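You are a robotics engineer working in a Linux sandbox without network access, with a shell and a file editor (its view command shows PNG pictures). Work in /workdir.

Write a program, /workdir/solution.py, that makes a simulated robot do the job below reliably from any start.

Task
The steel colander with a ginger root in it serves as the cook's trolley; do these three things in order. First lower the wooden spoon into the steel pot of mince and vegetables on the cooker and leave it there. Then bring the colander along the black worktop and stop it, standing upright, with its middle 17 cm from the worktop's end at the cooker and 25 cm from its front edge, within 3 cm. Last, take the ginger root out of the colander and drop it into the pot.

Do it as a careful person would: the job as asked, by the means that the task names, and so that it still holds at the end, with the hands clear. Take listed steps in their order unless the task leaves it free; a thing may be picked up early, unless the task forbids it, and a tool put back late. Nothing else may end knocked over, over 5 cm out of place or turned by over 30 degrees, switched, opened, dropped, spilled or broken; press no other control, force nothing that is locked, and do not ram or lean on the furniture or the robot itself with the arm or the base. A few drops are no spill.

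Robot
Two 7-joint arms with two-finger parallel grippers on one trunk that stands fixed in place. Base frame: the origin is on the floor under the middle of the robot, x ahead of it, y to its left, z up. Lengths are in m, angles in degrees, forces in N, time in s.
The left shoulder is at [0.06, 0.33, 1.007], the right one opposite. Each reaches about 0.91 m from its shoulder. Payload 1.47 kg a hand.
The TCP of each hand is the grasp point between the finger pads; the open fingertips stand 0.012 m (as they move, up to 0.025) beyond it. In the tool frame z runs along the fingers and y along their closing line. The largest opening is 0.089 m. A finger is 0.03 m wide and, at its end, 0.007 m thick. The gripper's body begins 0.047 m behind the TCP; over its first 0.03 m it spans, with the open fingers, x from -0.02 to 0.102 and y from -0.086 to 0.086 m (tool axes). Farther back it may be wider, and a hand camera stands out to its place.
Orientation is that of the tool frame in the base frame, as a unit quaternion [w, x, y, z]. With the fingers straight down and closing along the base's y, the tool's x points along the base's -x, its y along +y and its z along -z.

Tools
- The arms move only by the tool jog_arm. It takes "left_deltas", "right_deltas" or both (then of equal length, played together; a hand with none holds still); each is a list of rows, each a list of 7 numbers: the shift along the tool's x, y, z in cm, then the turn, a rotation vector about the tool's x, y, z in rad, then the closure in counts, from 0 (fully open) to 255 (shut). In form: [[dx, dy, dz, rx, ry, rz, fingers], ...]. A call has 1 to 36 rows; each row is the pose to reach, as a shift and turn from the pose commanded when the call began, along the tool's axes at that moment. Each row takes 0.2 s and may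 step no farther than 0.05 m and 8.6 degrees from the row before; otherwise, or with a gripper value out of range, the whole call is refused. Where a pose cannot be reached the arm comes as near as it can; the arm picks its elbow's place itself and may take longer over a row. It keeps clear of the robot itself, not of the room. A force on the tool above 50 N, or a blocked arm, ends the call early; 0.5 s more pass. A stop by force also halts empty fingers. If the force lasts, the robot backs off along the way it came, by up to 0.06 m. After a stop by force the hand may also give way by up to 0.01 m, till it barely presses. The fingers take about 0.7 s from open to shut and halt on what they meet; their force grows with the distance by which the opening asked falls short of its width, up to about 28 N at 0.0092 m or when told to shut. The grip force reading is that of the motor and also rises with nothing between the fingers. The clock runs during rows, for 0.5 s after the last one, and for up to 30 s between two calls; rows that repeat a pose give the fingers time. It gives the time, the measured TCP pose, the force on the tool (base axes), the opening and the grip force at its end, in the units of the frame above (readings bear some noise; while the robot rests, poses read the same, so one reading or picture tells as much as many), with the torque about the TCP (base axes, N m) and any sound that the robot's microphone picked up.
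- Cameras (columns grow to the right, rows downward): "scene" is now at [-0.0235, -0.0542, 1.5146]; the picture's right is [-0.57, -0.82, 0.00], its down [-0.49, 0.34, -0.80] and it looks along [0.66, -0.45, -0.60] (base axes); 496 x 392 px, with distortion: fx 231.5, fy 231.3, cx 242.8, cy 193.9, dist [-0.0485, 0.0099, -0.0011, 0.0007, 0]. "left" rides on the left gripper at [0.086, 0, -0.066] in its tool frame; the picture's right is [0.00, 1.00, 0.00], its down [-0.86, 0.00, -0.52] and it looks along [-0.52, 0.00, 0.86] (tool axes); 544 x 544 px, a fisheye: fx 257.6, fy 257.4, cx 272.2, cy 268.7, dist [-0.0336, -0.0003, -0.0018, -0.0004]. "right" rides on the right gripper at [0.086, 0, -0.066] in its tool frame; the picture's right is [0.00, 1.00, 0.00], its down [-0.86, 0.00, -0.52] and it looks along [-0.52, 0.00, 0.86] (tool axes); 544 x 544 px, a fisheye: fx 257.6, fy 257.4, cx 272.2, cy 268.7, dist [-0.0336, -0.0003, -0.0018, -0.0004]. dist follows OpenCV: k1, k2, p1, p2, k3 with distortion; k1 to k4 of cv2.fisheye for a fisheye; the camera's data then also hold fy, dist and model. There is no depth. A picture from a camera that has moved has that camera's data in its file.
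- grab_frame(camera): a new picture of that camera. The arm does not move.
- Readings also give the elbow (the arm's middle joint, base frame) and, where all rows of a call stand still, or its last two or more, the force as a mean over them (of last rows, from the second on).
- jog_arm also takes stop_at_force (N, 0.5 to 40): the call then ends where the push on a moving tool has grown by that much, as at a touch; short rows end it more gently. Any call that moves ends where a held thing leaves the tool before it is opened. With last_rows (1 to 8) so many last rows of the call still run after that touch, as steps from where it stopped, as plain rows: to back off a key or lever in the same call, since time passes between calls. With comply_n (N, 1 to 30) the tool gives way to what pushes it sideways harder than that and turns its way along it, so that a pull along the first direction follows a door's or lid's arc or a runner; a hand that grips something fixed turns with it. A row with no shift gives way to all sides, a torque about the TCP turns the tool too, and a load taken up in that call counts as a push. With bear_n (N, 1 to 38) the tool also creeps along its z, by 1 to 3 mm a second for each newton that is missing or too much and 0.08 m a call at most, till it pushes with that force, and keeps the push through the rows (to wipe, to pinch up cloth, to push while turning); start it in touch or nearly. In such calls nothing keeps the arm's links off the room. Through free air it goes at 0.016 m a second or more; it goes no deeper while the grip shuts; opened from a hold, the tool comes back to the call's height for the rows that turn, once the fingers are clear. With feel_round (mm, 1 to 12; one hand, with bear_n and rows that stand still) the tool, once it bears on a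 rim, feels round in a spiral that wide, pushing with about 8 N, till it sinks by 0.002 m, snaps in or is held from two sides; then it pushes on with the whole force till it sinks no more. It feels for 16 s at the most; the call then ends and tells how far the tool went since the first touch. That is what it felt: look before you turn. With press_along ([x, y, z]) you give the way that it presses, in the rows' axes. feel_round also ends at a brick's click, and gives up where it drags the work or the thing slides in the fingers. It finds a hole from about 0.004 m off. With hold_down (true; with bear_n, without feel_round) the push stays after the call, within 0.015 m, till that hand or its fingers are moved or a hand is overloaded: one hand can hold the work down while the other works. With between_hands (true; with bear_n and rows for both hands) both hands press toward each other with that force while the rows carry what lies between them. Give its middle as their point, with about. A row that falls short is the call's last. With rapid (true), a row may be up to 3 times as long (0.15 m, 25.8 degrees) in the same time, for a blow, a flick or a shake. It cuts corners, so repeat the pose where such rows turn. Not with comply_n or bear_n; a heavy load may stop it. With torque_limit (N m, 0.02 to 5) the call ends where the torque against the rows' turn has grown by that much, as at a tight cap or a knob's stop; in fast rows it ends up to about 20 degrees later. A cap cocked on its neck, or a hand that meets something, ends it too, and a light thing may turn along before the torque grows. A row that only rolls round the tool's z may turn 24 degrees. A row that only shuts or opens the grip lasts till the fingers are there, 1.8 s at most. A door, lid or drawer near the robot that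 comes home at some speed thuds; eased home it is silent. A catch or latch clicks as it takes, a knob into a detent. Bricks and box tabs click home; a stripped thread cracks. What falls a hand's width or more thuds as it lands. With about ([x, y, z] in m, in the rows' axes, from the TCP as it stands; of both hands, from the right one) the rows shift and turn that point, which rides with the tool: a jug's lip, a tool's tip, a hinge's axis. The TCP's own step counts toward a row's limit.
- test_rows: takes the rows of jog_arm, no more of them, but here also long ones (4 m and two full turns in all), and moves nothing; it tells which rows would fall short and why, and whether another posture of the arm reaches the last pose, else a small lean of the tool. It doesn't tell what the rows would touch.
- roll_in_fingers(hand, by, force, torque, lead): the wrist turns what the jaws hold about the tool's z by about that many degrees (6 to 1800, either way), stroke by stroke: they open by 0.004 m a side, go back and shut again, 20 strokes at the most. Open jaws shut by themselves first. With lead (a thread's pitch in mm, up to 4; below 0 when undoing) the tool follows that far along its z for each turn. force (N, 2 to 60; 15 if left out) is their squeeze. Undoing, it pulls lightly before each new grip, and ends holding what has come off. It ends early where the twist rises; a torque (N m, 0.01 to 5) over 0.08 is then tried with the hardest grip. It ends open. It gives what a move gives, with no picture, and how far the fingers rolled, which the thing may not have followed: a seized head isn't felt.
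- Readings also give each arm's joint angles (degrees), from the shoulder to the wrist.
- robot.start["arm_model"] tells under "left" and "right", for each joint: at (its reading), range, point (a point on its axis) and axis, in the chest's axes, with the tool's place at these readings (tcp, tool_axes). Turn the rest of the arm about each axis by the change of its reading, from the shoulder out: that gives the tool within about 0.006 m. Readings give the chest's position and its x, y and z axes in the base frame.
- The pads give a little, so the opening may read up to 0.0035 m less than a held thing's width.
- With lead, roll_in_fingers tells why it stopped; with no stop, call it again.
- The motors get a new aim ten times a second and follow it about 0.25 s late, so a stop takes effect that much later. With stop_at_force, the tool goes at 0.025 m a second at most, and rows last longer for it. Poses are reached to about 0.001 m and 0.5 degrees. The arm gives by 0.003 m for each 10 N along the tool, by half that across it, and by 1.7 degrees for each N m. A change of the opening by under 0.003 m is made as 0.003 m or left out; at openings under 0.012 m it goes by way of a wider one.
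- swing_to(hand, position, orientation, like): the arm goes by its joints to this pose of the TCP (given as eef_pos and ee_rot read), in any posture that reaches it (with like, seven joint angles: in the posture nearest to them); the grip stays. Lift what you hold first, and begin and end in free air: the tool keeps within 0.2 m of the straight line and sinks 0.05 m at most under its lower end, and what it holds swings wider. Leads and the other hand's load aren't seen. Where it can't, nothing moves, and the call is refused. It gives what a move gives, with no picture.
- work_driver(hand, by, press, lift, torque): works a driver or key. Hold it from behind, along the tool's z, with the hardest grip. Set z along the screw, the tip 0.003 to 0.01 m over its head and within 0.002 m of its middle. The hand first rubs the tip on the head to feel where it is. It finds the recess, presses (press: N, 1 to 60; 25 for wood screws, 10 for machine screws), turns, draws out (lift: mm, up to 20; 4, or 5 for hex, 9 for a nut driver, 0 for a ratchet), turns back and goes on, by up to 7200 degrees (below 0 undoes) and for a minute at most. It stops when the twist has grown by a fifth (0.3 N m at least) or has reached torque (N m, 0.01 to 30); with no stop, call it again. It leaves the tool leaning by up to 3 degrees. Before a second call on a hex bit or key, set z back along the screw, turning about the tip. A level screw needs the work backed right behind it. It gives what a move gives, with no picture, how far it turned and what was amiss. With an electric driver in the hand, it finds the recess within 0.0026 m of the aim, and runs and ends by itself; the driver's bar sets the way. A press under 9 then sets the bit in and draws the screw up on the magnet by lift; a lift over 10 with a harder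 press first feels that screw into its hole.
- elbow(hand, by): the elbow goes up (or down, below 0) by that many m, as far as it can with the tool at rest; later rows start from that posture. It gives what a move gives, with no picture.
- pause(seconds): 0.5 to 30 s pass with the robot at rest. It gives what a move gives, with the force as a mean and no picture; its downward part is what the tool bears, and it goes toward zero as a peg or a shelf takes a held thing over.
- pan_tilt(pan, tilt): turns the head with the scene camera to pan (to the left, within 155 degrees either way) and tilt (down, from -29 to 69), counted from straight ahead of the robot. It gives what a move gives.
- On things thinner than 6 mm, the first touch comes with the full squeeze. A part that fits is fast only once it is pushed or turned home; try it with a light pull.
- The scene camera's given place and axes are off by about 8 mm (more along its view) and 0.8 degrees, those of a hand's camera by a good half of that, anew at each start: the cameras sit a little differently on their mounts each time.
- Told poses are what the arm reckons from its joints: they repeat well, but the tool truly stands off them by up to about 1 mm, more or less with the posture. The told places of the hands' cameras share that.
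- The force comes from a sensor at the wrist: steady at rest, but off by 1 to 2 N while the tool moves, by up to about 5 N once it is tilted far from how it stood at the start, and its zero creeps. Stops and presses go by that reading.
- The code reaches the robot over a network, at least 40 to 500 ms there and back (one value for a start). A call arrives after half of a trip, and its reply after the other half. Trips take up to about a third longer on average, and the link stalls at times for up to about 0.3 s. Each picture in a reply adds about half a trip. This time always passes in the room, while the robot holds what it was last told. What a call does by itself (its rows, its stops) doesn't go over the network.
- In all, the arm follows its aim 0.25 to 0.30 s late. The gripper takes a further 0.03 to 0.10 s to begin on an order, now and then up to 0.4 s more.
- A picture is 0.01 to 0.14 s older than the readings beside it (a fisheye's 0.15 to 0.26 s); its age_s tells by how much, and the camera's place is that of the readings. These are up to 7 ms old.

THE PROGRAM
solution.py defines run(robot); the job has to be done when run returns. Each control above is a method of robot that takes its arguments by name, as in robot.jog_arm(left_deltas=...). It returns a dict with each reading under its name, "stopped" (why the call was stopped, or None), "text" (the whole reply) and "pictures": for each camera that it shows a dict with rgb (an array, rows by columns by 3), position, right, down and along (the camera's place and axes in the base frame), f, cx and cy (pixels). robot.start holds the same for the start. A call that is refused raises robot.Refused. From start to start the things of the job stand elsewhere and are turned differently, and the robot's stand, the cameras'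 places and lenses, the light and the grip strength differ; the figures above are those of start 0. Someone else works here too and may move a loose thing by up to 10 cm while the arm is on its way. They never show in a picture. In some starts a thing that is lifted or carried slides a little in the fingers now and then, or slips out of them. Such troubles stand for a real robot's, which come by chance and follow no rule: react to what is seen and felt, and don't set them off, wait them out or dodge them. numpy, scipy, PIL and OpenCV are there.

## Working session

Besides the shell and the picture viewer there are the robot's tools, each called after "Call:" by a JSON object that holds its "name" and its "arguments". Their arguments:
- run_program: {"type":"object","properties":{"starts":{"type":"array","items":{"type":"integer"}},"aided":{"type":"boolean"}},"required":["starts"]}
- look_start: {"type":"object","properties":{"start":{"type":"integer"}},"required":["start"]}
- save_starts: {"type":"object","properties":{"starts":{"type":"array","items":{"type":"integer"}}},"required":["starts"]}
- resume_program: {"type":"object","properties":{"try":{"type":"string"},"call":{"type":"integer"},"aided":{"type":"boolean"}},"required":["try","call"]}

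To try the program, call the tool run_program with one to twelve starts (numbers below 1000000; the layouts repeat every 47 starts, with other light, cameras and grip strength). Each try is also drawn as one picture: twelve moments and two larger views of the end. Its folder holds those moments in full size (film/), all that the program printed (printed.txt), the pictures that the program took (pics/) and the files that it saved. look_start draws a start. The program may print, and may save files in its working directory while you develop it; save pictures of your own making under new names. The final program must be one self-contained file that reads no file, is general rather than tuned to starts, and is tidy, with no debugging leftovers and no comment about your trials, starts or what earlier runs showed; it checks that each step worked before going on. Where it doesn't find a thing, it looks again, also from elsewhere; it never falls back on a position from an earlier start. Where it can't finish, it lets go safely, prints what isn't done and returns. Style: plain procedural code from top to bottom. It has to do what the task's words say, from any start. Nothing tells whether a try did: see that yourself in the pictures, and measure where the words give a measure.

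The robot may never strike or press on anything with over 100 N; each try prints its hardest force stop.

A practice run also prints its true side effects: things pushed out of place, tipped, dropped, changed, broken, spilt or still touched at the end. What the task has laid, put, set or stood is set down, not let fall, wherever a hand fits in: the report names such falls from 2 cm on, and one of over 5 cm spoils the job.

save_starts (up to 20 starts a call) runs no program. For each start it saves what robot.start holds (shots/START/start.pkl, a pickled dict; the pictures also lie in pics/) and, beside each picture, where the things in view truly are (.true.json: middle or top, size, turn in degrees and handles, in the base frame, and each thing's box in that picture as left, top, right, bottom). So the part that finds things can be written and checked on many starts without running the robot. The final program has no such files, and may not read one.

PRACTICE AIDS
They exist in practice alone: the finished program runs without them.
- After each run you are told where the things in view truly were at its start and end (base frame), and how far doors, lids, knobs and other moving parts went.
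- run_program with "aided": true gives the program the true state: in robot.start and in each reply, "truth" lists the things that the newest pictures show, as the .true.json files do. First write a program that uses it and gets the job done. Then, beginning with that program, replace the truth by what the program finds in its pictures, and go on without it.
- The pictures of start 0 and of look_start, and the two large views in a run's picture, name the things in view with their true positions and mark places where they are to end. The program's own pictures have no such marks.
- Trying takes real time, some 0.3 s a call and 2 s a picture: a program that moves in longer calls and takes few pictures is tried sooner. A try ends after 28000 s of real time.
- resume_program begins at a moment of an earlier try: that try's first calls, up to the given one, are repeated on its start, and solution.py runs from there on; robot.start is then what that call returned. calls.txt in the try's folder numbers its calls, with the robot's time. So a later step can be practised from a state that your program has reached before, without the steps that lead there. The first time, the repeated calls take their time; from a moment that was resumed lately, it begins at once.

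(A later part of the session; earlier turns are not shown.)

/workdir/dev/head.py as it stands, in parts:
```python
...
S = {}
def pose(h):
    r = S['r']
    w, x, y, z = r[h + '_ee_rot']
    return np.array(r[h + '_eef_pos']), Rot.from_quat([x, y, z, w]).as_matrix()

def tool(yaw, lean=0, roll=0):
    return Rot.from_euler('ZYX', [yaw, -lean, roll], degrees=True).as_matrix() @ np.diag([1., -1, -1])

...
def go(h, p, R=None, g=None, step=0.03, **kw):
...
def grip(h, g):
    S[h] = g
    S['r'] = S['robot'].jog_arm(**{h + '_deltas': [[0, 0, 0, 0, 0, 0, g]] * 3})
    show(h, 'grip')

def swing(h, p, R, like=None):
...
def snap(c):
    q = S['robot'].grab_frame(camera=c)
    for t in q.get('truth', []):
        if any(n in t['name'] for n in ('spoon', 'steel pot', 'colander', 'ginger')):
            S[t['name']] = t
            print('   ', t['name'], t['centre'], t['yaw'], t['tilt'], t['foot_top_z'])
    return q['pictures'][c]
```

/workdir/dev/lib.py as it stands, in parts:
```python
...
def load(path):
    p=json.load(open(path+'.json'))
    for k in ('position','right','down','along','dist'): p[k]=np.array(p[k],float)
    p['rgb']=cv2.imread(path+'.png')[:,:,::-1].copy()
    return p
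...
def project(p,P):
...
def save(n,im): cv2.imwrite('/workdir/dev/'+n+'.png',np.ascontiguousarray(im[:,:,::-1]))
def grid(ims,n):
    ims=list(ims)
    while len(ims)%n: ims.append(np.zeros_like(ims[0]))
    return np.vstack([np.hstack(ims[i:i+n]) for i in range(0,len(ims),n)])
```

Call:
{"name": "run_program", "arguments": {"starts": [0], "aided": true}}

```text
start 0: the program ran to its end; ended at 56 s after 38 calls; force stops 0; side effects: none; picture: runs/006_start0/film.png
truly, at the start (base frame, m): wooden spoon middle [0.355, -0.393, 0.926], turned 174.0 degrees; steel pot middle [0.704, -0.163, 0.991], turned -150.0 degrees; colander middle [0.33, -0.68, 0.982], turned -90.0 degrees; ginger root middle [0.42, -0.68, 0.934], turned -90.0 degrees; small burner cap middle [0.442, 0.117, 0.919], turned -90.0 degrees; medium burner cap middle [0.442, -0.169, 0.919], turned -90.0 degrees; oven temperature knob middle [0.273, 0.018, 0.828], turned to 0.0 degrees (shut 0.0, open 270.0); pan support middle [0.564, 0.116, 0.918], turned -90.0 degrees; pan support middle [0.565, -0.172, 0.918], turned -90.0 degrees; back left burner knob middle [0.273, 0.14, 0.828], turned to 0.0 degrees (shut 0.0, open 170.0); back right burner knob middle [0.273, -0.195, 0.828], turned to 0.0 degrees (shut 0.0, open 170.0)
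truly, at the end (base frame, m): wooden spoon middle [0.355, -0.393, 0.926], turned 174.0 degrees; steel pot middle [0.704, -0.163, 0.991], turned -150.0 degrees; colander middle [0.33, -0.68, 0.982], turned -90.0 degrees; ginger root middle [0.42, -0.68, 0.934], turned -90.0 degrees; medium burner cap middle [0.442, -0.169, 0.919], turned -90.0 degrees; pan support middle [0.565, -0.172, 0.918], turned -90.0 degrees; small burner cap middle [0.442, 0.117, 0.919], turned -90.0 degrees; pan support middle [0.564, 0.116, 0.918], turned -90.0 degrees; medium burner cap middle [0.683, 0.122, 0.919], turned -90.0 degrees; oven temperature knob middle [0.273, 0.018, 0.828], turned to 0.0 degrees (shut 0.0, open 270.0); back left burner knob middle [0.273, 0.14, 0.828], turned to 0.0 degrees (shut 0.0, open 170.0); front left burner knob middle [0.273, 0.215, 0.828], turned to 0.0 degrees (shut 0.0, open 170.0)
truly, parts that move: oven temperature knob turns from 0 (shut) to 270 (open) degrees: 0 at the start, 0 to 0 on the way, 0 at the end; back left burner knob turns from 0 (shut) to 170 (open) degrees: 0 at the start, 0 to 0 on the way, 0 at the end; back right burner knob turns from 0 (shut) to 170 (open) degrees: 0 at the start, 0 to 0 on the way, 0 at the end; front right burner knob turns from 0 (shut) to 170 (open) degrees: 0 at the start, 0 to 0 on the way, 0 at the end; front left burner knob turns from 0 (shut) to 170 (open) degrees: 0 at the start, 0 to 0 on the way, 0 at the end
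.3, 94.0, 93.5] el [0.011, 0.32, 1.2999] F [-0.2, 0.8, -0.2] M [-0.1, -0.02, 0.02] w 0.0888 g 0.1 stopped None
    wooden spoon [0.355, -0.393, 0.926] 174.0 0 [0.92, 0.932]
    steel pot [0.704, -0.163, 0.991] -150.0 0 [0.938, 1.045]
    colander [0.33, -0.68, 0.982] -90.0 0 [0.92, 1.045]
    ginger root [0.42, -0.68, 0.934] -90.0 0 [0.92, 0.948]
grip t 45.4 right [0.4214, -0.1194, 1.1987] J [-91.9, -58.4, 48.6, 78.9, 57.4, 130.8, -15.3] el [0.107, -0.0999, 1.1902] F [-0.2, 0.2, 0.2] M [-0.03, -0.03, 0.0] w 0.0397 g 0.0 stopped None
    wooden spoon [0.355, -0.393, 0.926] 174.0 0 [0.92, 0.932]
    steel pot [0.704, -0.163, 0.991] -150.0 0 [0.938, 1.045]
    colander [0.33, -0.68, 0.982] -90.0 0 [0.92, 1.045]
    ginger root [0.42, -0.68, 0.934] -90.0 0 [0.92, 0.948]
grip t 47.5 right [0.4214, -0.1194, 1.1987] J [-91.9, -58.4, 48.6, 78.9, 57.4, 130.8, -15.3] el [0.107, -0.0999, 1.1902] F [0.1, -0.2, -0.1] M [0.03, 0.02, 0.0] w 0.0888 g 0.1 stopped None
go [ 0.42 -0.12  1.2 ] t 50.9 right [0.42, -0.1197, 1.1996] J [-79.4, -45.7, 57.8, 81.0, 43.9, 119.2, -96.4] el [0.069, -0.1349, 1.2319] F [0.0, -0.1, 0.0] M [0.01, 0.01, 0.01] w 0.0888 g 0.0 stopped None
    wooden spoon [0.355, -0.393, 0.926] 174.0 0 [0.92, 0.932]
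    steel pot [0.704, -0.163, 0.991] -150.0 0 [0.938, 1.045]
    colander [0.33, -0.68, 0.982] -90.0 0 [0.92, 1.045]
    ginger root [0.42, -0.68, 0.934] -90.0 0 [0.92, 0.948]
grip t 53.0 right [0.4201, -0.1198, 1.1997] J [-79.4, -45.8, 57.8, 81.0, 44.0, 119.2, -96.3] el [0.0689, -0.1351, 1.2309] F [-0.1, -0.1, 0.2] M [0.02, -0.01, 0.0] w 0.0399 g 0.0 stopped None
    wooden spoon [0.355, -0.393, 0.926] 174.0 0 [0.92, 0.932]
    steel pot [0.704, -0.163, 0.991] -150.0 0 [0.938, 1.045]
    colander [0.33, -0.68, 0.982] -90.0 0 [0.92, 1.045]
    ginger root [0.42, -0.68, 0.934] -90.0 0 [0.92, 0.948]
grip t 55.1 right [0.4201, -0.1198, 1.1997] J [-79.4, -45.8, 57.8, 81.0, 44.0, 119.2, -96.3] el [0.0689, -0.1351, 1.2309] F [0.1, 0.0, 0.2] M [0.01, 0.03, 0.0] w 0.0 g 21.2 stopped None
    wooden spoon [0.355, -0.393, 0.926] 174.0 0 [0.92, 0.932]
    steel pot [0.704, -0.163, 0.991] -150.0 0 [0.938, 1.045]
    colander [0.33, -0.68, 0.982] -90.0 0 [0.92, 1.045]
    ginger root [0.42, -0.68, 0.934] -90.0 0 [0.92, 0.948]
    wooden spoon [0.355, -0.393, 0.926] 174.0 0 [0.92, 0.932]
    steel pot [0.704, -0.163, 0.991] -150.0 0 [0.938, 1.045]
    colander [0.33, -0.68, 0.982] -90.0 0 [0.92, 1.045]
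    ginger root [0.42, -0.68, 0.934] -90.0 0 [0.92, 0.948]
```

```bash
cd /workdir; grep -v "^    " runs/006_start0/printed.txt | cut -c1-170; ls runs/006_start0/pics/*.png; cd dev; cat > sheet.py <<'E'
import sys,glob,os
from lib import *
run=sys.argv[1]; n=int(sys.argv[2]); sc=float(sys.argv[3])
fs=sorted(glob.glob(f'/workdir/runs/{run}*/pics/*.png'))
if len(sys.argv)>4: fs=eval('fs['+sys.argv[4]+']') if ':' in sys.argv[4] else [fs[int(i)] for i in sys.argv[4].split(',')]
ims=[]
for f in fs:
    a=cv2.imread(f)[:,:,::-1]; b=np.zeros((544,544,3),np.uint8); b[:a.shape[0],:a.shape[1]]=a
    b=cv2.resize(b,None,fx=sc,fy=sc,interpolation=cv2.INTER_AREA if sc<1 else cv2.INTER_CUBIC)
    cv2.putText(b,os.path.basename(f)[:-4],(2,14),0,0.45,(255,255,0),1); ims.append(b)
save('v',grid(ims,n))
E
python sheet.py 006 4 0.9 3:15
```

```text
[{'name': 'wooden spoon', 'centre': [0.355, -0.393, 0.926], 'size': [0.318, 0.044, 0.012], 'yaw': 174.0, 'tilt': 0, 'foot_top_z': [0.92, 0.932]}]
swing t 3.5 left [0.3603, 0.3002, 1.3001] J [9.3, -44.0, 0.2, 108.3, -5.0, 84.8, 8.7] el [-0.1042, 0.357, 1.254] F [0.2, -0.2, -0.1] M [0.03, 0.01, 0.02] w 0.0888 g 0.0 s
swing t 7.8 right [0.3601, -0.3596, 1.2997] J [-81.0, -53.6, 18.7, 103.9, 46.0, 107.3, -45.6] el [0.0439, -0.1239, 1.2209] F [-0.3, -1.2, -0.1] M [0.17, -0.05, 0.08] w 0.
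go [ 0.33 -0.6   1.25] t 11.0 right [0.3287, -0.6005, 1.2506] J [-87.4, -28.3, 15.5, 103.1, 36.7, 93.0, -67.2] el [0.0702, -0.2349, 1.2891] F [-0.2, -1.7, -0.1] M [0.24, 
go [ 0.3  -0.68  1.16] t 13.1 right [0.3003, -0.6798, 1.1597] J [-89.9, -21.2, 14.5, 112.7, 35.9, 81.2, -79.4] el [0.0731, -0.2708, 1.299] F [-0.2, -1.7, -0.1] M [0.23, -
go [ 0.4 -0.4  1.2] t 16.2 right [0.4008, -0.3996, 1.1988] J [-79.0, -57.4, 26.1, 123.6, 48.5, 90.6, -51.4] el [0.0401, -0.108, 1.2049] F [-0.2, -1.8, -0.1] M [0.25, -0.0
go [ 0.38 -0.4   1.05] t 18.5 right [0.3794, -0.4004, 1.05] J [-76.7, -64.7, 36.1, 143.4, 48.9, 84.1, -56.4] el [0.0331, -0.0829, 1.171] F [-0.2, -1.0, 0.2] M [0.16, -0.0
go [ 0.38 -0.4   1.15] t 20.4 right [0.38, -0.4007, 1.1511] J [-80.1, -57.1, 29.9, 125.2, 41.9, 94.6, -51.6] el [0.048, -0.108, 1.2041] F [-0.3, -1.2, -0.3] M [0.18, -0.0
go [ 0.62 -0.2   1.2 ] t 23.3 right [0.6197, -0.1984, 1.2004] J [-94.5, -45.4, 66.7, 89.7, 61.0, 80.9, -34.9] el [0.1229, -0.14, 1.227] F [-0.1, -1.4, -0.6] M [0.2, -0.08
go [ 0.72 -0.16  1.15] t 25.2 right [0.7191, -0.1588, 1.15] J [-116.5, -50.4, 86.4, 71.4, 67.5, 77.3, -29.0] el [0.207, -0.153, 1.1961] F [-0.3, -1.4, -1.0] M [0.24, -0.1
go [ 0.5 -0.3  1.2] t 28.1 right [0.5, -0.3007, 1.2001] J [-94.9, -30.1, 63.2, 84.8, 38.7, 106.7, -82.9] el [0.1169, -0.2082, 1.2722] F [0.3, -0.4, -0.6] M [0.09, 0.03, 0
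go [ 0.42 -0.42  1.15] t 30.2 right [0.42, -0.4202, 1.1499] J [-81.8, -39.1, 47.4, 107.3, 19.9, 94.1, -127.1] el [0.0761, -0.169, 1.257] F [-0.2, -0.2, 0.7] M [0.06, -0.0
go [ 0.42 -0.42  1.  ] t 32.3 right [0.4199, -0.42, 1.0003] J [-76.9, -54.4, 60.3, 135.5, 24.5, 67.7, -123.5] el [0.054, -0.103, 1.1989] F [-0.8, -0.9, 1.2] M [0.19, -0.0
go [ 0.42 -0.42  1.2 ] t 34.8 right [0.4189, -0.4208, 1.2008] J [-84.4, -28.0, 46.5, 92.9, 21.1, 106.0, -125.7] el [0.0879, -0.221, 1.2831] F [0.0, 0.0, -0.3] M [0.01, -0
go [ 0.42 -0.12  1.2 ] t 38.1 right [0.4216, -0.1199, 1.1988] J [-92.0, -58.5, 48.5, 78.8, 57.4, 130.9, -15.1] el [0.108, -0.1, 1.1901] F [0.1, -0.5, 0.2] M [0.05, 0.0, 0
go [0.4  0.2  1.26] t 40.3 left [0.3993, 0.2, 1.2607] J [2.7, -10.1, 14.6, 77.1, 3.0, 113.0, 48.3] el [0.0579, 0.3169, 1.3039] F [-0.1, 0.4, 0.1] M [-0.06, -0.02, 0.01] w
go [0.42 0.14 1.24] t 43.3 left [0.4209, 0.1409, 1.2394] J [-5.9, -19.8, 5.6, 104.3, 47.3, 94.0, 93.5] el [0.011, 0.32, 1.2999] F [-0.2, 0.8, -0.2] M [-0.1, -0.02, 0.02] 
grip t 45.4 right [0.4214, -0.1194, 1.1987] J [-91.9, -58.4, 48.6, 78.9, 57.4, 130.8, -15.3] el [0.107, -0.0999, 1.1902] F [-0.2, 0.2, 0.2] M [-0.03, -0.03, 0.0] w 0.0397
grip t 47.5 right [0.4214, -0.1194, 1.1987] J [-91.9, -58.4, 48.6, 78.9, 57.4, 130.8, -15.3] el [0.107, -0.0999, 1.1902] F [0.1, -0.2, -0.1] M [0.03, 0.02, 0.0] w 0.0888 
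go [ 0.42 -0.12  1.2 ] t 50.9 right [0.42, -0.1197, 1.1996] J [-79.4, -45.7, 57.8, 81.0, 43.9, 119.2, -96.4] el [0.069, -0.1349, 1.2319] F [0.0, -0.1, 0.0] M [0.01, 0.01,
grip t 53.0 right [0.4201, -0.1198, 1.1997] J [-79.4, -45.8, 57.8, 81.0, 44.0, 119.2, -96.3] el [0.0689, -0.1351, 1.2309] F [-0.1, -0.1, 0.2] M [0.02, -0.01, 0.0] w 0.039
grip t 55.1 right [0.4201, -0.1198, 1.1997] J [-79.4, -45.8, 57.8, 81.0, 44.0, 119.2, -96.3] el [0.0689, -0.1351, 1.2309] F [0.1, 0.0, 0.2] M [0.01, 0.03, 0.0] w 0.0 g 21
runs/006_start0/pics/000_left.png
runs/006_start0/pics/000_right.png
runs/006_start0/pics/000_scene.png
runs/006_start0/pics/002_left.png
runs/006_start0/pics/005_right.png
runs/006_start0/pics/006_scene.png
runs/006_start0/pics/008_right.png
runs/006_start0/pics/010_right.png
runs/006_start0/pics/013_right.png
runs/006_start0/pics/016_right.png
runs/006_start0/pics/019_right.png
runs/006_start0/pics/022_right.png
runs/006_start0/pics/026_right.png
runs/006_start0/pics/028_right.png
runs/006_start0/pics/035_left.png
runs/006_start0/pics/037_left.png
runs/006_start0/pics/041_left.png
runs/006_start0/pics/043_left.png
runs/006_start0/pics/045_left.png
runs/006_start0/pics/046_right.png
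```

View /workdir/dev/v.png

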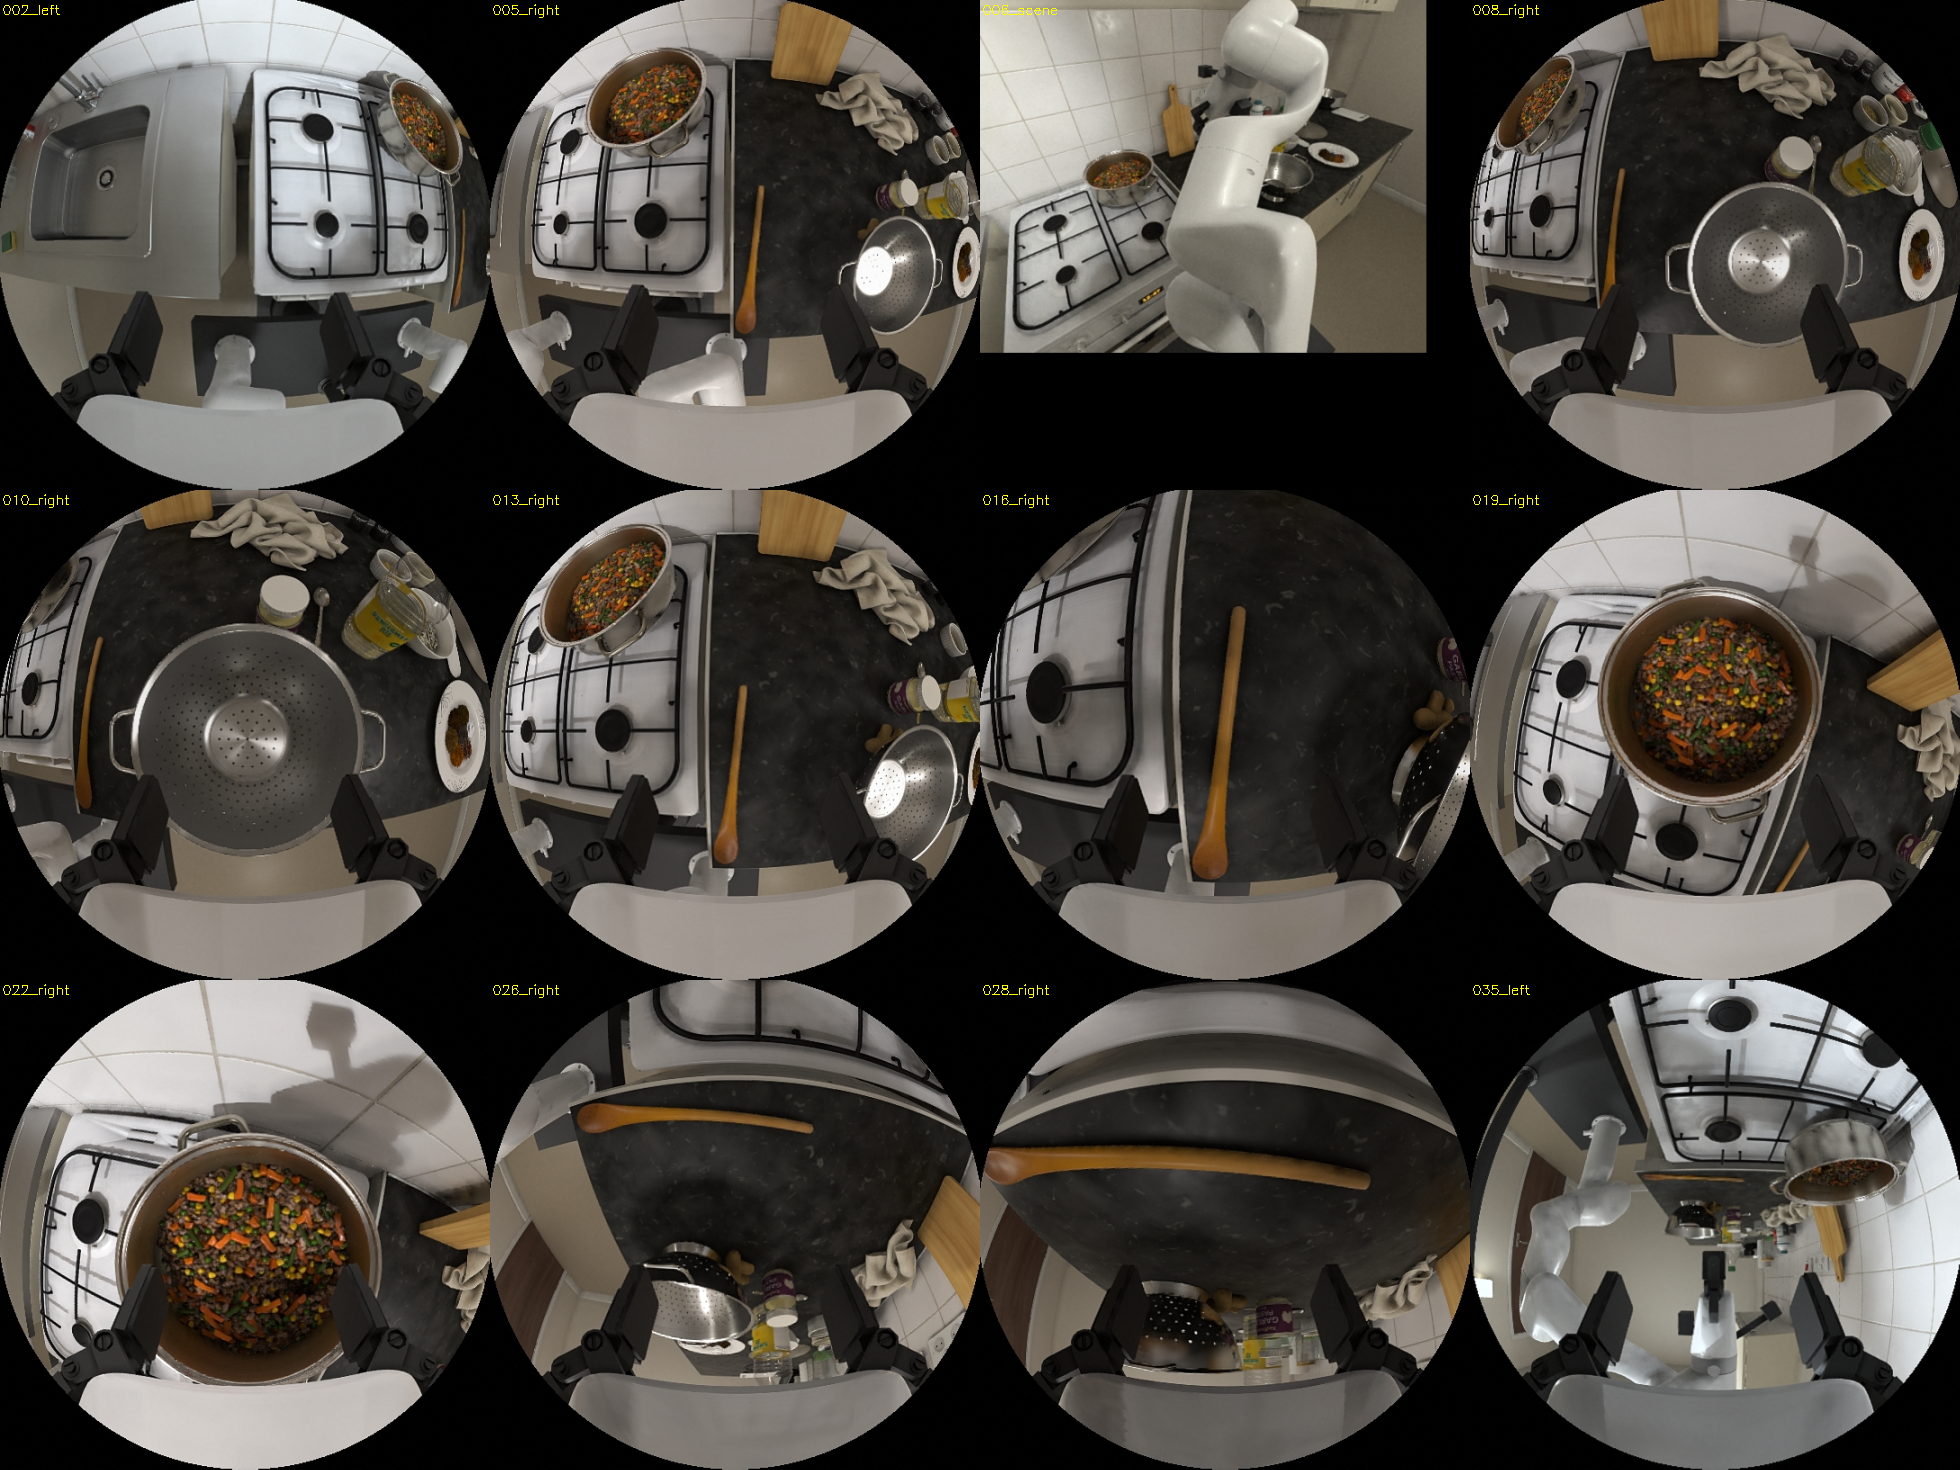

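```bash
cd /workdir/dev; python - <<'E'
from lib import *
def plane(p,o,u,v,ur,vr,res):
    a=np.arange(*ur,res); b=np.arange(vr[1],vr[0],-res)
    A,B=np.meshgrid(a,b)
    P=np.array(o)+A[...,None]*np.array(u)+B[...,None]*np.array(v)
    uv=project(p,P).astype(np.float32)
    im=cv2.remap(p['rgb'],uv[...,0],uv[...,1],cv2.INTER_CUBIC)
    im=(255*(im/255.)**0.6).astype(np.uint8)
    for t in np.arange(np.ceil(ur[0]/.02)*.02,ur[1],.02):
        x=int((t-ur[0])/res); im[::6,x]=(255,0,0); cv2.putText(im,f'{t*100:.0f}',(x,12),0,0.35,(255,255,0),1)
    for t in np.arange(np.ceil(vr[0]/.02)*.02,vr[1],.02):
        y=min(im.shape[0]-1,int((vr[1]-t)/res)); im[y,::6]=(255,0,0); cv2.putText(im,f'{t*100:.0f}',(0,y),0,0.35,(255,255,0),1)
    return im
R='/workdir/runs/006_start0/pics/'
ims=[plane(load(R+n),[0.42,-0.12,1.2],[1,0,0],[0,0,1],(-.13,.13),(-.05,.25),.0005) for n in ('035_left','041_left','043_left')]
ims.append(plane(load(R+'028_right'),[0.33,-0.68,0.92],[1,0,0],[0,0,1],(-.13,.13),(-.05,.25),.0005))
ims.append(plane(load(R+'010_right'),[0.33,-0.68,1.043],[1,0,0],[0,1,0],(-.13,.13),(-.14,.16),.0005))
ims.append(plane(load(R+'010_right'),[0.33,-0.68,0.935],[1,0,0],[0,1,0],(-.13,.13),(-.14,.16),.0005))
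ims=[i[:600,:520] for i in ims]
save('v',grid(ims,3))
E
```

```text
(no output)
```

View /workdir/dev/v.png

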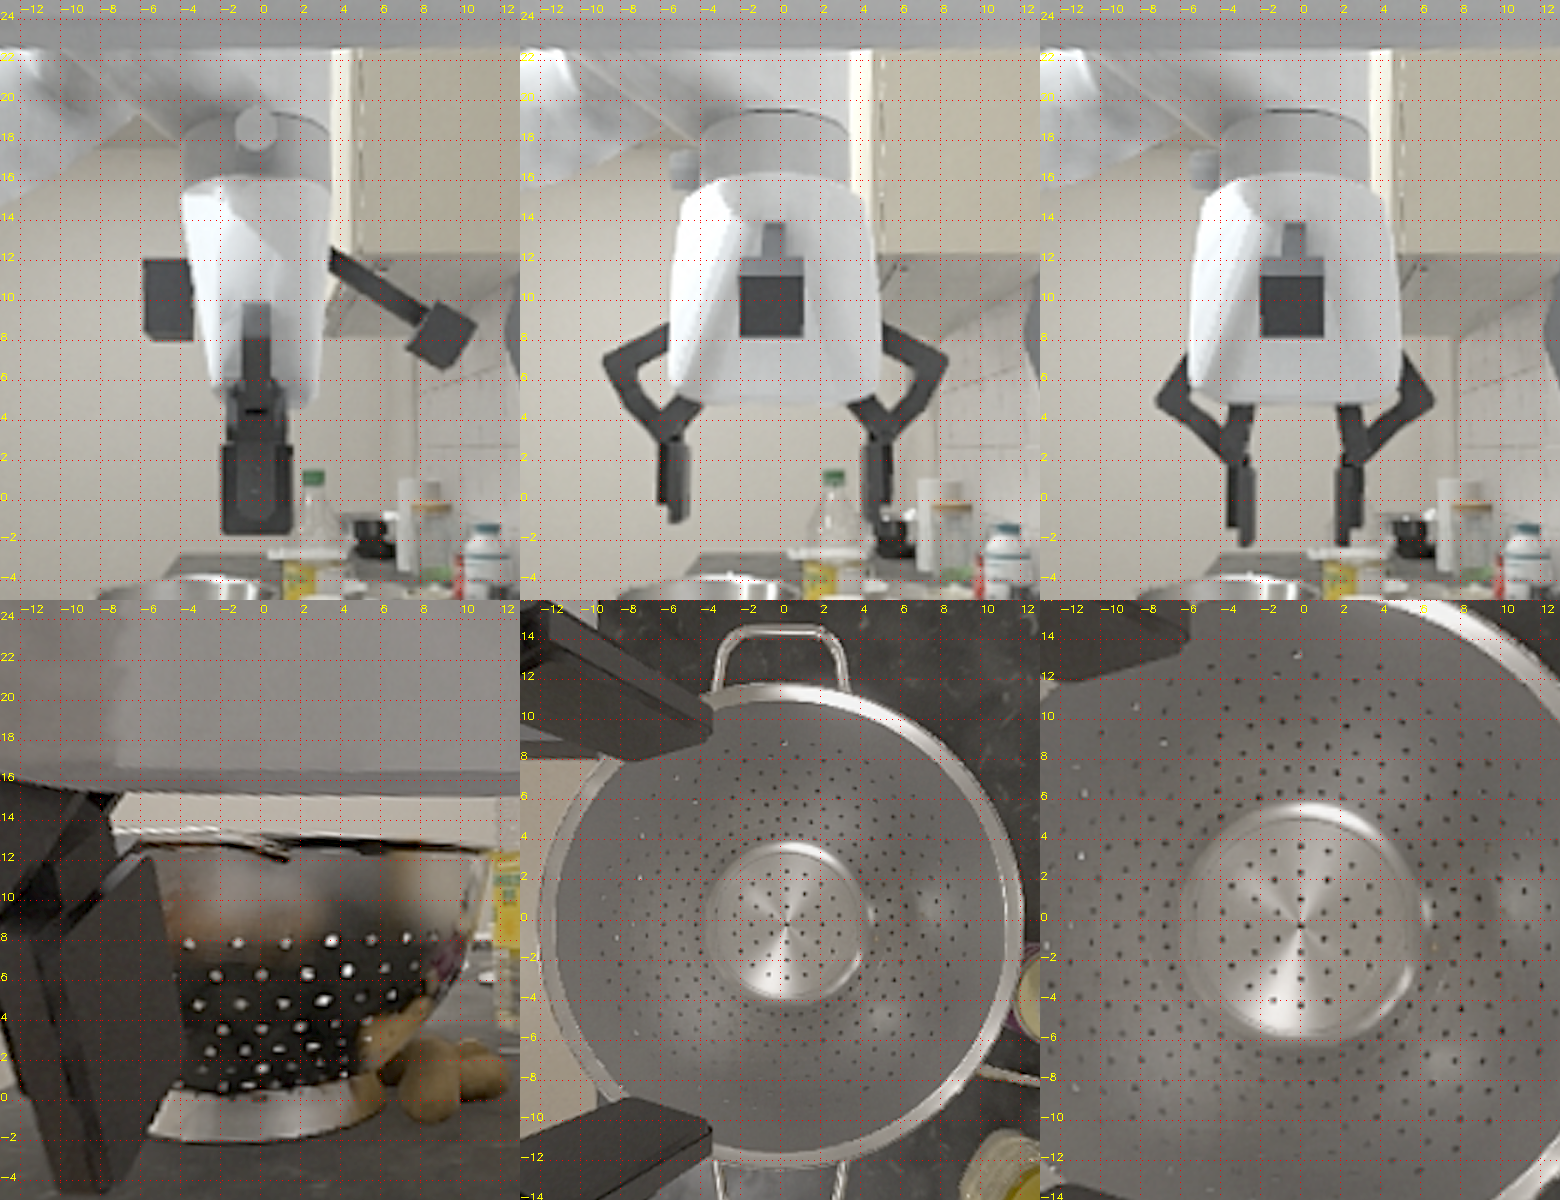

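```bash
cd /workdir; cat dev/head.py - > solution.py <<'E'

def run(robot):
    S['robot'] = robot; S['r'] = robot.start
    swing('left', [0.36, 0.30, 1.30], tool(0, 31), [9, -44, 0, 108, -5, 85, 9])
    swing('right', [0.36, -0.36, 1.30], tool(0, 31), [-6, -44, 0, 108, 0, 85, -6])
    snap('right')
    sp = S['wooden spoon']; a = np.radians(sp['yaw'])
    e = -np.array([np.cos(a), np.sin(a), 0]); T = np.array(sp['centre']) - 0.159 * e
    s = 0.21; G = T + s * e; yaw = np.degrees(np.arctan2(e[1], e[0]))
    go('right', G + [0, 0, 0.12], tool(yaw, 0), 120); snap('right')
    go('right', G + [0, 0, 0.04]); snap('right')
    go('right', G + [0, 0, 0.010], stop_at_force=3)
    print(S['r']['text'])
    go('right', pose('right')[0] + [0, 0, 0.003])
    grip('right', 255); snap('right')
    h = pose('right')[0][2] - 0.92
    go('right', pose('right')[0] + [0, 0, 0.05]); snap('right')
    go('right', pose('right')[0] + [0, 0, 0.15]); snap('right')
    C = np.array(S['steel pot']['centre']); phi = -110; sl = 23
    Rr = tool(phi, sl); ex = Rr[:, 0]; up = -Rr[:, 2]
    tip = C - 0.09 * np.array([np.cos(np.radians(phi)), np.sin(np.radians(phi)), 0]); tip[2] = 0.965
    P = tip + s * ex + h * up
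    go('right', P + [0, 0, 0.13], tool(phi, sl)); snap('right')
    go('right', P + [0, 0, 0.04]); snap('right')
    go('right', P + [0, 0, -0.04], stop_at_force=2.5); snap('right'); snap('left')
    print(S['r']['text'])
    grip('right', 170); snap('right')
    print(S['r']['text'])
    go('right', pose('right')[0] + 0.1 * up); snap('right')
    go('right', [0.62, -0.2, 1.2], tool(15, 31), 0); snap('right')
    K = np.array(S['colander']['centre']); b = 130
    u = np.array([np.cos(np.radians(b)), np.sin(np.radians(b)), 0])
    P = K + 0.113 * u; P[2] = 1.045 + 0.025 - 0.02
    go('right', P + [0, 0, 0.1], tool(b - 90, 0), 110); snap('right')
    go('right', P, stop_at_force=5)
    grip('right', 255); snap('right')
    go('right', P + [-0.02, 0.06, 0], step=0.012); snap('right')
    go('right', P + [-0.04, 0.19, 0], step=0.012); snap('right')
    grip('right', 110)
    go('right', pose('right')[0] + [0, 0, 0.1]); snap('right')
    go('right', [0.38, -0.66, 1.2], tool(0, 31), 0); snap('right')
    go('right', [0.38, -0.68, 1.12], tool(0, 31), 0); snap('right')
    go('right', [0.42, -0.68, 1.12], tool(-80, 0), 0); snap('right')
    go('right', [0.42, -0.68, 1.07], tool(-80, 0), 0); snap('right')
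E
```

```text
(no output)
```

Call:
{"name": "run_program", "arguments": {"starts": [0], "aided": true}}

```text
start 0: the program ran to its end; ended at 73 s after 48 calls; force stops 0; side effects: none; picture: runs/007_start0/film.png
truly, at the start (base frame, m): wooden spoon middle [0.355, -0.393, 0.926], turned 174.0 degrees; steel pot middle [0.704, -0.163, 0.991], turned -150.0 degrees; colander middle [0.33, -0.68, 0.982], turned -90.0 degrees; ginger root middle [0.42, -0.68, 0.934], turned -90.0 degrees; small burner cap middle [0.442, 0.117, 0.919], turned -90.0 degrees; medium burner cap middle [0.442, -0.169, 0.919], turned -90.0 degrees; oven temperature knob middle [0.273, 0.018, 0.828], turned to 0.0 degrees (shut 0.0, open 270.0); pan support middle [0.564, 0.116, 0.918], turned -90.0 degrees; pan support middle [0.565, -0.172, 0.918], turned -90.0 degrees; back left burner knob middle [0.273, 0.14, 0.828], turned to 0.0 degrees (shut 0.0, open 170.0); back right burner knob middle [0.273, -0.195, 0.828], turned to 0.0 degrees (shut 0.0, open 170.0)
truly, at the end (base frame, m): wooden spoon middle [0.654, -0.212, 1.049], turned 96.0 degrees; steel pot middle [0.704, -0.163, 0.991], turned -150.0 degrees; colander middle [0.29, -0.491, 0.982], turned -89.0 degrees; ginger root middle [0.421, -0.68, 0.934], turned -90.0 degrees; jar lid middle [0.505, -0.725, 1.02], turned -130.0 degrees; garlic paste jar middle [0.505, -0.725, 0.971], turned -130.0 degrees; sunflower oil bottle middle [0.505, -0.88, 1.056], turned -120.0 degrees; teaspoon middle [0.525, -0.8, 0.927], turned -10.0 degrees; cream tea towel middle [0.748, -0.749, 0.943], its own corners [[0.632, -0.787, 0.933], [0.708, -0.876, 0.925], [0.897, -0.775, 0.972], [0.776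, -0.56, 0.925]], 26% lying open; onion bowl middle [0.535, -1.005, 0.957], turned -90.0 degrees; second drawer middle [0.427, -0.62, 0.643], slid to 0.0 (shut 0.0, open 0.475); small burner cap middle [0.442, 0.117, 0.919], turned -90.0 degrees
truly, parts that move: oven temperature knob turns from 0 (shut) to 270 (open) degrees: 0 at the start, 0 to 0 on the way, 0 at the end; back left burner knob turns from 0 (shut) to 170 (open) degrees: 0 at the start, 0 to 0 on the way, 0 at the end; back right burner knob turns from 0 (shut) to 170 (open) degrees: 0 at the start, 0 to 0 on the way, 0 at the end; front right burner knob turns from 0 (shut) to 170 (open) degrees: 0 at the start, 0 to 0 on the way, 0 at the end; top drawer slides from 0 (shut) to 475 (open) mm: 0 at the start, 0 to 0 on the way, 0 at the end; second drawer slides from 0 (shut) to 475 (open) mm: 0 at the start, 0 to 0 on the way, 0 at the end
7.4, 125.3, 16.3, 112.8, -98.8] el [0.0141, -0.1058, 1.1971] F [0.1, 0.1, -0.2] M [-0.02, 0.02, -0.01] w 0.0508 g 0.1 stopped None
    wooden spoon [0.654, -0.212, 1.049] 96.0 1 [1.042, 1.057]
    steel pot [0.704, -0.163, 0.991] -150.0 0 [0.938, 1.045]
    colander [0.29, -0.491, 0.982] -89.0 0 [0.92, 1.045]
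    ginger root [0.421, -0.68, 0.934] -90.0 0 [0.92, 0.948]
go [ 0.38 -0.66  1.2 ] t 65.6 right [0.3811, -0.6601, 1.1999] J [-91.4, -17.9, 25.8, 102.9, 36.3, 81.0, -68.1] el [0.084, -0.285, 1.2999] F [-0.6, -1.3, -0.4] M [0.19, -0.1, 0.09] w 0.0888 g 0.0 stopped None
    wooden spoon [0.654, -0.212, 1.049] 96.0 1 [1.042, 1.057]
    steel pot [0.704, -0.163, 0.991] -150.0 0 [0.938, 1.045]
    colander [0.29, -0.491, 0.982] -89.0 0 [0.92, 1.045]
    ginger root [0.421, -0.68, 0.934] -90.0 0 [0.92, 0.948]
    teaspoon [0.525, -0.8, 0.927] -10.0 0 [0.92, 0.934]
go [ 0.38 -0.68  1.12] t 67.3 right [0.3801, -0.6791, 1.1205] J [-89.2, -16.7, 25.6, 114.7, 37.4, 69.6, -73.7] el [0.082, -0.2909, 1.3011] F [-0.4, -1.3, 0.0] M [0.2, -0.06, 0.09] w 0.0888 g 0.1 stopped None
    wooden spoon [0.654, -0.212, 1.049] 96.0 1 [1.042, 1.057]
    steel pot [0.704, -0.163, 0.991] -150.0 0 [0.938, 1.045]
    colander [0.29, -0.491, 0.982] -89.0 0 [0.92, 1.045]
    ginger root [0.421, -0.68, 0.934] -90.0 0 [0.92, 0.948]
    teaspoon [0.525, -0.8, 0.927] -10.0 0 [0.92, 0.934]
go [ 0.42 -0.68  1.12] t 71.0 right [0.4201, -0.6799, 1.1203] J [-95.5, 10.5, 58.1, 84.4, -8.7, 90.1, 42.3] el [0.0969, -0.4139, 1.29] F [-0.1, 0.1, 0.5] M [-0.02, -0.01, 0.0] w 0.0888 g 0.0 stopped None
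    wooden spoon [0.654, -0.212, 1.049] 96.0 1 [1.042, 1.057]
    steel pot [0.704, -0.163, 0.991] -150.0 0 [0.938, 1.045]
    colander [0.29, -0.491, 0.982] -89.0 0 [0.92, 1.045]
    ginger root [0.421, -0.68, 0.934] -90.0 0 [0.92, 0.948]
    teaspoon [0.525, -0.8, 0.927] -10.0 0 [0.92, 0.934]
    ginger dish [0.685, -0.985, 0.943] -90.0 0 [0.92, 0.966]
go [ 0.42 -0.68  1.07] t 72.5 right [0.4197, -0.6804, 1.0692] J [-96.5, 8.0, 56.6, 94.5, -7.1, 81.3, 41.0] el [0.0959, -0.4039, 1.2929] F [0.2, 0.3, 0.3] M [-0.05, 0.03, 0.0] w 0.0888 g 0.0 stopped None
    wooden spoon [0.654, -0.212, 1.049] 96.0 1 [1.042, 1.057]
    steel pot [0.704, -0.163, 0.991] -150.0 0 [0.938, 1.045]
    colander [0.29, -0.491, 0.982] -89.0 0 [0.92, 1.045]
    ginger root [0.421, -0.68, 0.934] -90.0 0 [0.92, 0.948]
    teaspoon [0.525, -0.8, 0.927] -10.0 0 [0.92, 0.934]
    ginger dish [0.685, -0.985, 0.943] -90.0 0 [0.92, 0.966]
```

```bash
cd /workdir; R=$(ls -d runs/* | tail -1); echo $R; awk '/^    /{k=$1$2; if(last[k]==$0)next; last[k]=$0} {print}' $R/printed.txt | grep -vE "^(left_|chest|head|right_(joint|elbow|ee_rot))" | sed 's/ el \[[^]]*\]//' | cut -c1-260; cd dev; python sheet.py $(basename $R) 5 0.72 3:
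```

```text
runs/007_start0
swing t 3.5 left [0.3601, 0.2999, 1.3] J [9.5, -43.7, 0.0, 108.0, -4.8, 85.2, 8.6] F [0.2, -0.2, 0.0] M [0.02, 0.01, 0.01] w 0.0888 g 0.0 stopped None
swing t 7.5 right [0.3604, -0.3601, 1.3004] J [-81.0, -53.5, 18.8, 103.8, 46.0, 107.2, -45.3] F [-0.4, -1.5, 0.2] M [0.21, -0.03, 0.11] w 0.0888 g 0.1 stopped None
    wooden spoon [0.355, -0.393, 0.926] 174.0 0 [0.92, 0.932]
    steel pot [0.704, -0.163, 0.991] -150.0 0 [0.938, 1.045]
    colander [0.33, -0.68, 0.982] -90.0 0 [0.92, 1.045]
    ginger root [0.42, -0.68, 0.934] -90.0 0 [0.92, 0.948]
go [ 0.406 -0.398  1.046] t 10.5 right [0.4061, -0.399, 1.0451] J [-91.6, -54.7, 51.9, 124.5, 40.3, 95.1, -45.1] F [0.1, 0.1, 0.3] M [-0.02, 0.02, 0.0] w 0.0468 g 0.0 stopped None
    teaspoon [0.525, -0.8, 0.927] -10.0 0 [0.92, 0.934]
go [ 0.406 -0.398  0.966] t 12.1 right [0.405, -0.3986, 0.9669] J [-90.0, -57.6, 59.1, 135.4, 46.8, 85.7, -47.0] F [-0.1, 0.1, 0.1] M [-0.01, -0.01, 0.0] w 0.0468 g 0.0 stopped None
go [ 0.406 -0.398  0.936] t 14.5 right [0.4054, -0.3989, 0.9439] J [-90.0, -57.9, 61.9, 137.9, 49.1, 82.7, -47.5] F [-0.3, -0.2, 0.6] M [0.01, 0.01, 0.0] w 0.0468 g 0.1 stopped stopped in row 2 (right hand): the force on the tool changed by as much as was aske
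t: 14.5
right_eef_pos: [0.4054, -0.3989, 0.9439]
right_ft_force: [-0.3, -0.2, 0.6]
right_moment: [0.01, 0.01, 0.0]
right_width: 0.0468
right_grasp_force: 0.1
right joints allow a turn about the tool's z of: [240.0, -160.0]
stopped in row 2 (right hand): the force on the tool changed by as much as was asked; the commanded pose now lies on the row's line, as far along as the tool got
go [ 0.405 -0.399  0.947] t 15.7 right [0.406, -0.3979, 0.9469] J [-89.9, -57.8, 61.6, 137.6, 48.8, 83.0, -47.3] F [0.0, 0.1, 0.0] M [-0.02, 0.0, -0.01] w 0.0468 g 0.1 stopped None
grip t 17.5 right [0.4061, -0.3978, 0.9468] J [-89.9, -58.0, 61.8, 137.5, 48.6, 83.0, -47.1] F [-0.1, -0.3, 0.0] M [0.05, -0.04, 0.0] w 0.0137 g 27.8 stopped None
    wooden spoon [0.355, -0.392, 0.926] 174.0 0 [0.92, 0.932]
go [ 0.406 -0.398  0.997] t 19.0 right [0.406, -0.3986, 0.9966] J [-89.4, -55.7, 56.0, 131.6, 43.1, 88.3, -45.3] F [0.0, 0.1, -0.2] M [-0.02, -0.01, 0.0] w 0.0137 g 27.8 stopped None
    wooden spoon [0.355, -0.393, 0.976] 174.0 0 [0.97, 0.982]
go [ 0.406 -0.399  1.147] t 21.3 right [0.4051, -0.3988, 1.1468] J [-94.3, -47.0, 46.8, 106.4, 33.7, 106.6, -41.5] F [-0.3, -0.2, -0.2] M [0.03, -0.06, 0.0] w 0.0137 g 27.8 stopped None
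    wooden spoon [0.354, -0.394, 1.126] 174.0 0 [1.12, 1.132]
go [ 0.672 -0.25   1.202] t 25.0 right [0.6056, -0.2875, 1.189] J [-149.0, -51.8, 79.1, 25.7, 57.1, 127.5, 67.5] F [-0.5, -0.5, 0.9] M [0.11, -0.07, 0.02] w 0.0137 g 28.1 stopped None
    wooden spoon [0.599, -0.245, 1.154] 97.0 18 [1.099, 1.209]
go [ 0.672 -0.25   1.112] t 27.2 right [0.6322, -0.272, 1.1558] J [-151.8, -54.6, 83.7, 21.9, 58.7, 124.8, 72.3] F [-0.5, -0.6, 0.8] M [0.11, -0.08, 0.04] w 0.0137 g 28.0 stopped None
    wooden spoon [0.625, -0.229, 1.12] 97.0 18 [1.064, 1.175]
go [ 0.672 -0.25   1.032] t 32.4 right [0.6595, -0.2571, 1.0669] J [-135.2, -65.7, 77.5, 49.0, 58.4, 112.3, 65.9] F [-0.3, -0.5, 1.7] M [0.09, -0.09, 0.04] w 0.0137 g 27.8 stopped stopped in row 4 (right hand): the force on the tool changed by as much as was a
    wooden spoon [0.654, -0.212, 1.05] 96.0 3 [1.041, 1.058]
t: 32.4
right_eef_pos: [0.6595, -0.2571, 1.0669]
right_ft_force: [-0.3, -0.5, 1.7]
right_moment: [0.09, -0.09, 0.04]
right_width: 0.0137
right_grasp_force: 27.8
right joints allow a turn about the tool's z of: [110.0, -250.0]
stopped in row 4 (right hand): the force on the tool changed by as much as was asked; the commanded pose now lies on the row's line, as far along as the tool got
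grip t 34.6 right [0.6595, -0.2574, 1.067] J [-135.2, -65.6, 77.5, 49.0, 58.4, 112.3, 65.9] F [-0.6, -0.7, 1.1] M [0.14, -0.08, 0.03] w 0.0296 g 0.0 stopped None
    wooden spoon [0.654, -0.212, 1.049] 96.0 1 [1.042, 1.057]
t: 34.6
right_eef_pos: [0.6595, -0.2574, 1.067]
right_ft_force: [-0.6, -0.7, 1.1]
right_mean force: [-0.54, -0.56, 1.14]
right_moment: [0.14, -0.08, 0.03]
right_width: 0.0296
right_grasp_force: 0.0
right joints allow a turn about the tool's z of: [110.0, -250.0]
go [ 0.673 -0.221  1.159] t 36.3 right [0.663, -0.2446, 1.0978] J [-151.8, -60.3, 85.8, 20.7, 61.0, 120.6, 77.0] F [-0.5, -0.2, 0.9] M [0.08, -0.05, 0.02] w 0.0296 g 0.1 stopped None
go [ 0.62 -0.2   1.2 ] t 40.5 right [0.6204, -0.2009, 1.1999] J [-92.6, -41.6, 68.8, 90.1, 56.7, 77.8, -33.5] F [-0.3, -1.1, -0.8] M [0.19, -0.1, 0.07] w 0.0888 g 0.0 stopped None
go [ 0.257 -0.593  1.15 ] t 45.2 right [0.2573, -0.5941, 1.1504] J [-84.7, -28.7, 21.4, 111.3, 10.2, 95.9, -104.9] F [-0.4, 0.2, 0.2] M [-0.03, -0.04, 0.01] w 0.0508 g 0.1 stopped None
go [ 0.257 -0.593  1.05 ] t 50.3 right [0.2577, -0.593, 1.0498] J [-84.1, -32.6, 23.7, 130.3, 12.7, 80.5, -106.1] F [-0.2, 0.1, 0.0] M [-0.01, -0.03, -0.01] w 0.0508 g 0.1 stopped None
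grip t 52.1 right [0.2577, -0.5932, 1.0507] J [-84.1, -33.4, 23.5, 130.8, 13.0, 79.9, -106.0] F [-1.2, -0.8, 1.8] M [-0.35, -0.32, -0.19] w 0.0141 g 27.9 stopped None
    colander [0.33, -0.679, 0.983] -89.0 0 [0.92, 1.046]
    ginger root [0.421, -0.68, 0.934] -90.0 0 [0.92, 0.948]
go [ 0.237 -0.533  1.05 ] t 54.4 right [0.2368, -0.5334, 1.0516] J [-80.2, -46.4, 20.7, 138.3, 15.2, 85.5, -106.5] F [0.3, -1.6, 3.9] M [-0.29, -0.33, -0.1] w 0.0141 g 27.4 stopped None
    colander [0.31, -0.62, 0.982] -89.0 0 [0.92, 1.045]
go [ 0.217 -0.403  1.05 ] t 57.6 right [0.2168, -0.4042, 1.0522] J [-71.9, -71.6, 20.5, 145.9, 20.4, 102.8, -100.1] F [0.4, -2.8, 5.5] M [-0.37, -0.46, -0.13] w 0.0137 g 27.2 stopped None
    colander [0.29, -0.491, 0.983] -89.0 0 [0.92, 1.045]
grip t 60.5 right [0.2166, -0.4039, 1.0523] J [-71.7, -72.4, 20.4, 146.3, 20.5, 102.5, -99.9] F [-0.1, -0.1, -0.1] M [0.02, 0.0, 0.0] w 0.0508 g 0.1 stopped None
go [ 0.217 -0.404  1.152] t 62.1 right [0.2191, -0.4055, 1.1506] J [-74.4, -59.9, 17.4, 125.3, 16.3, 112.8, -98.8] F [0.1, 0.1, -0.2] M [-0.02, 0.02, -0.01] w 0.0508 g 0.1 stopped None
    colander [0.29, -0.491, 0.982] -89.0 0 [0.92, 1.045]
go [ 0.38 -0.66  1.2 ] t 65.6 right [0.3811, -0.6601, 1.1999] J [-91.4, -17.9, 25.8, 102.9, 36.3, 81.0, -68.1] F [-0.6, -1.3, -0.4] M [0.19, -0.1, 0.09] w 0.0888 g 0.0 stopped None
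go [ 0.38 -0.68  1.12] t 67.3 right [0.3801, -0.6791, 1.1205] J [-89.2, -16.7, 25.6, 114.7, 37.4, 69.6, -73.7] F [-0.4, -1.3, 0.0] M [0.2, -0.06, 0.09] w 0.0888 g 0.1 stopped None
go [ 0.42 -0.68  1.12] t 71.0 right [0.4201, -0.6799, 1.1203] J [-95.5, 10.5, 58.1, 84.4, -8.7, 90.1, 42.3] F [-0.1, 0.1, 0.5] M [-0.02, -0.01, 0.0] w 0.0888 g 0.0 stopped None
    ginger dish [0.685, -0.985, 0.943] -90.0 0 [0.92, 0.966]
go [ 0.42 -0.68  1.07] t 72.5 right [0.4197, -0.6804, 1.0692] J [-96.5, 8.0, 56.6, 94.5, -7.1, 81.3, 41.0] F [0.2, 0.3, 0.3] M [-0.05, 0.03, 0.0] w 0.0888 g 0.0 stopped None
```

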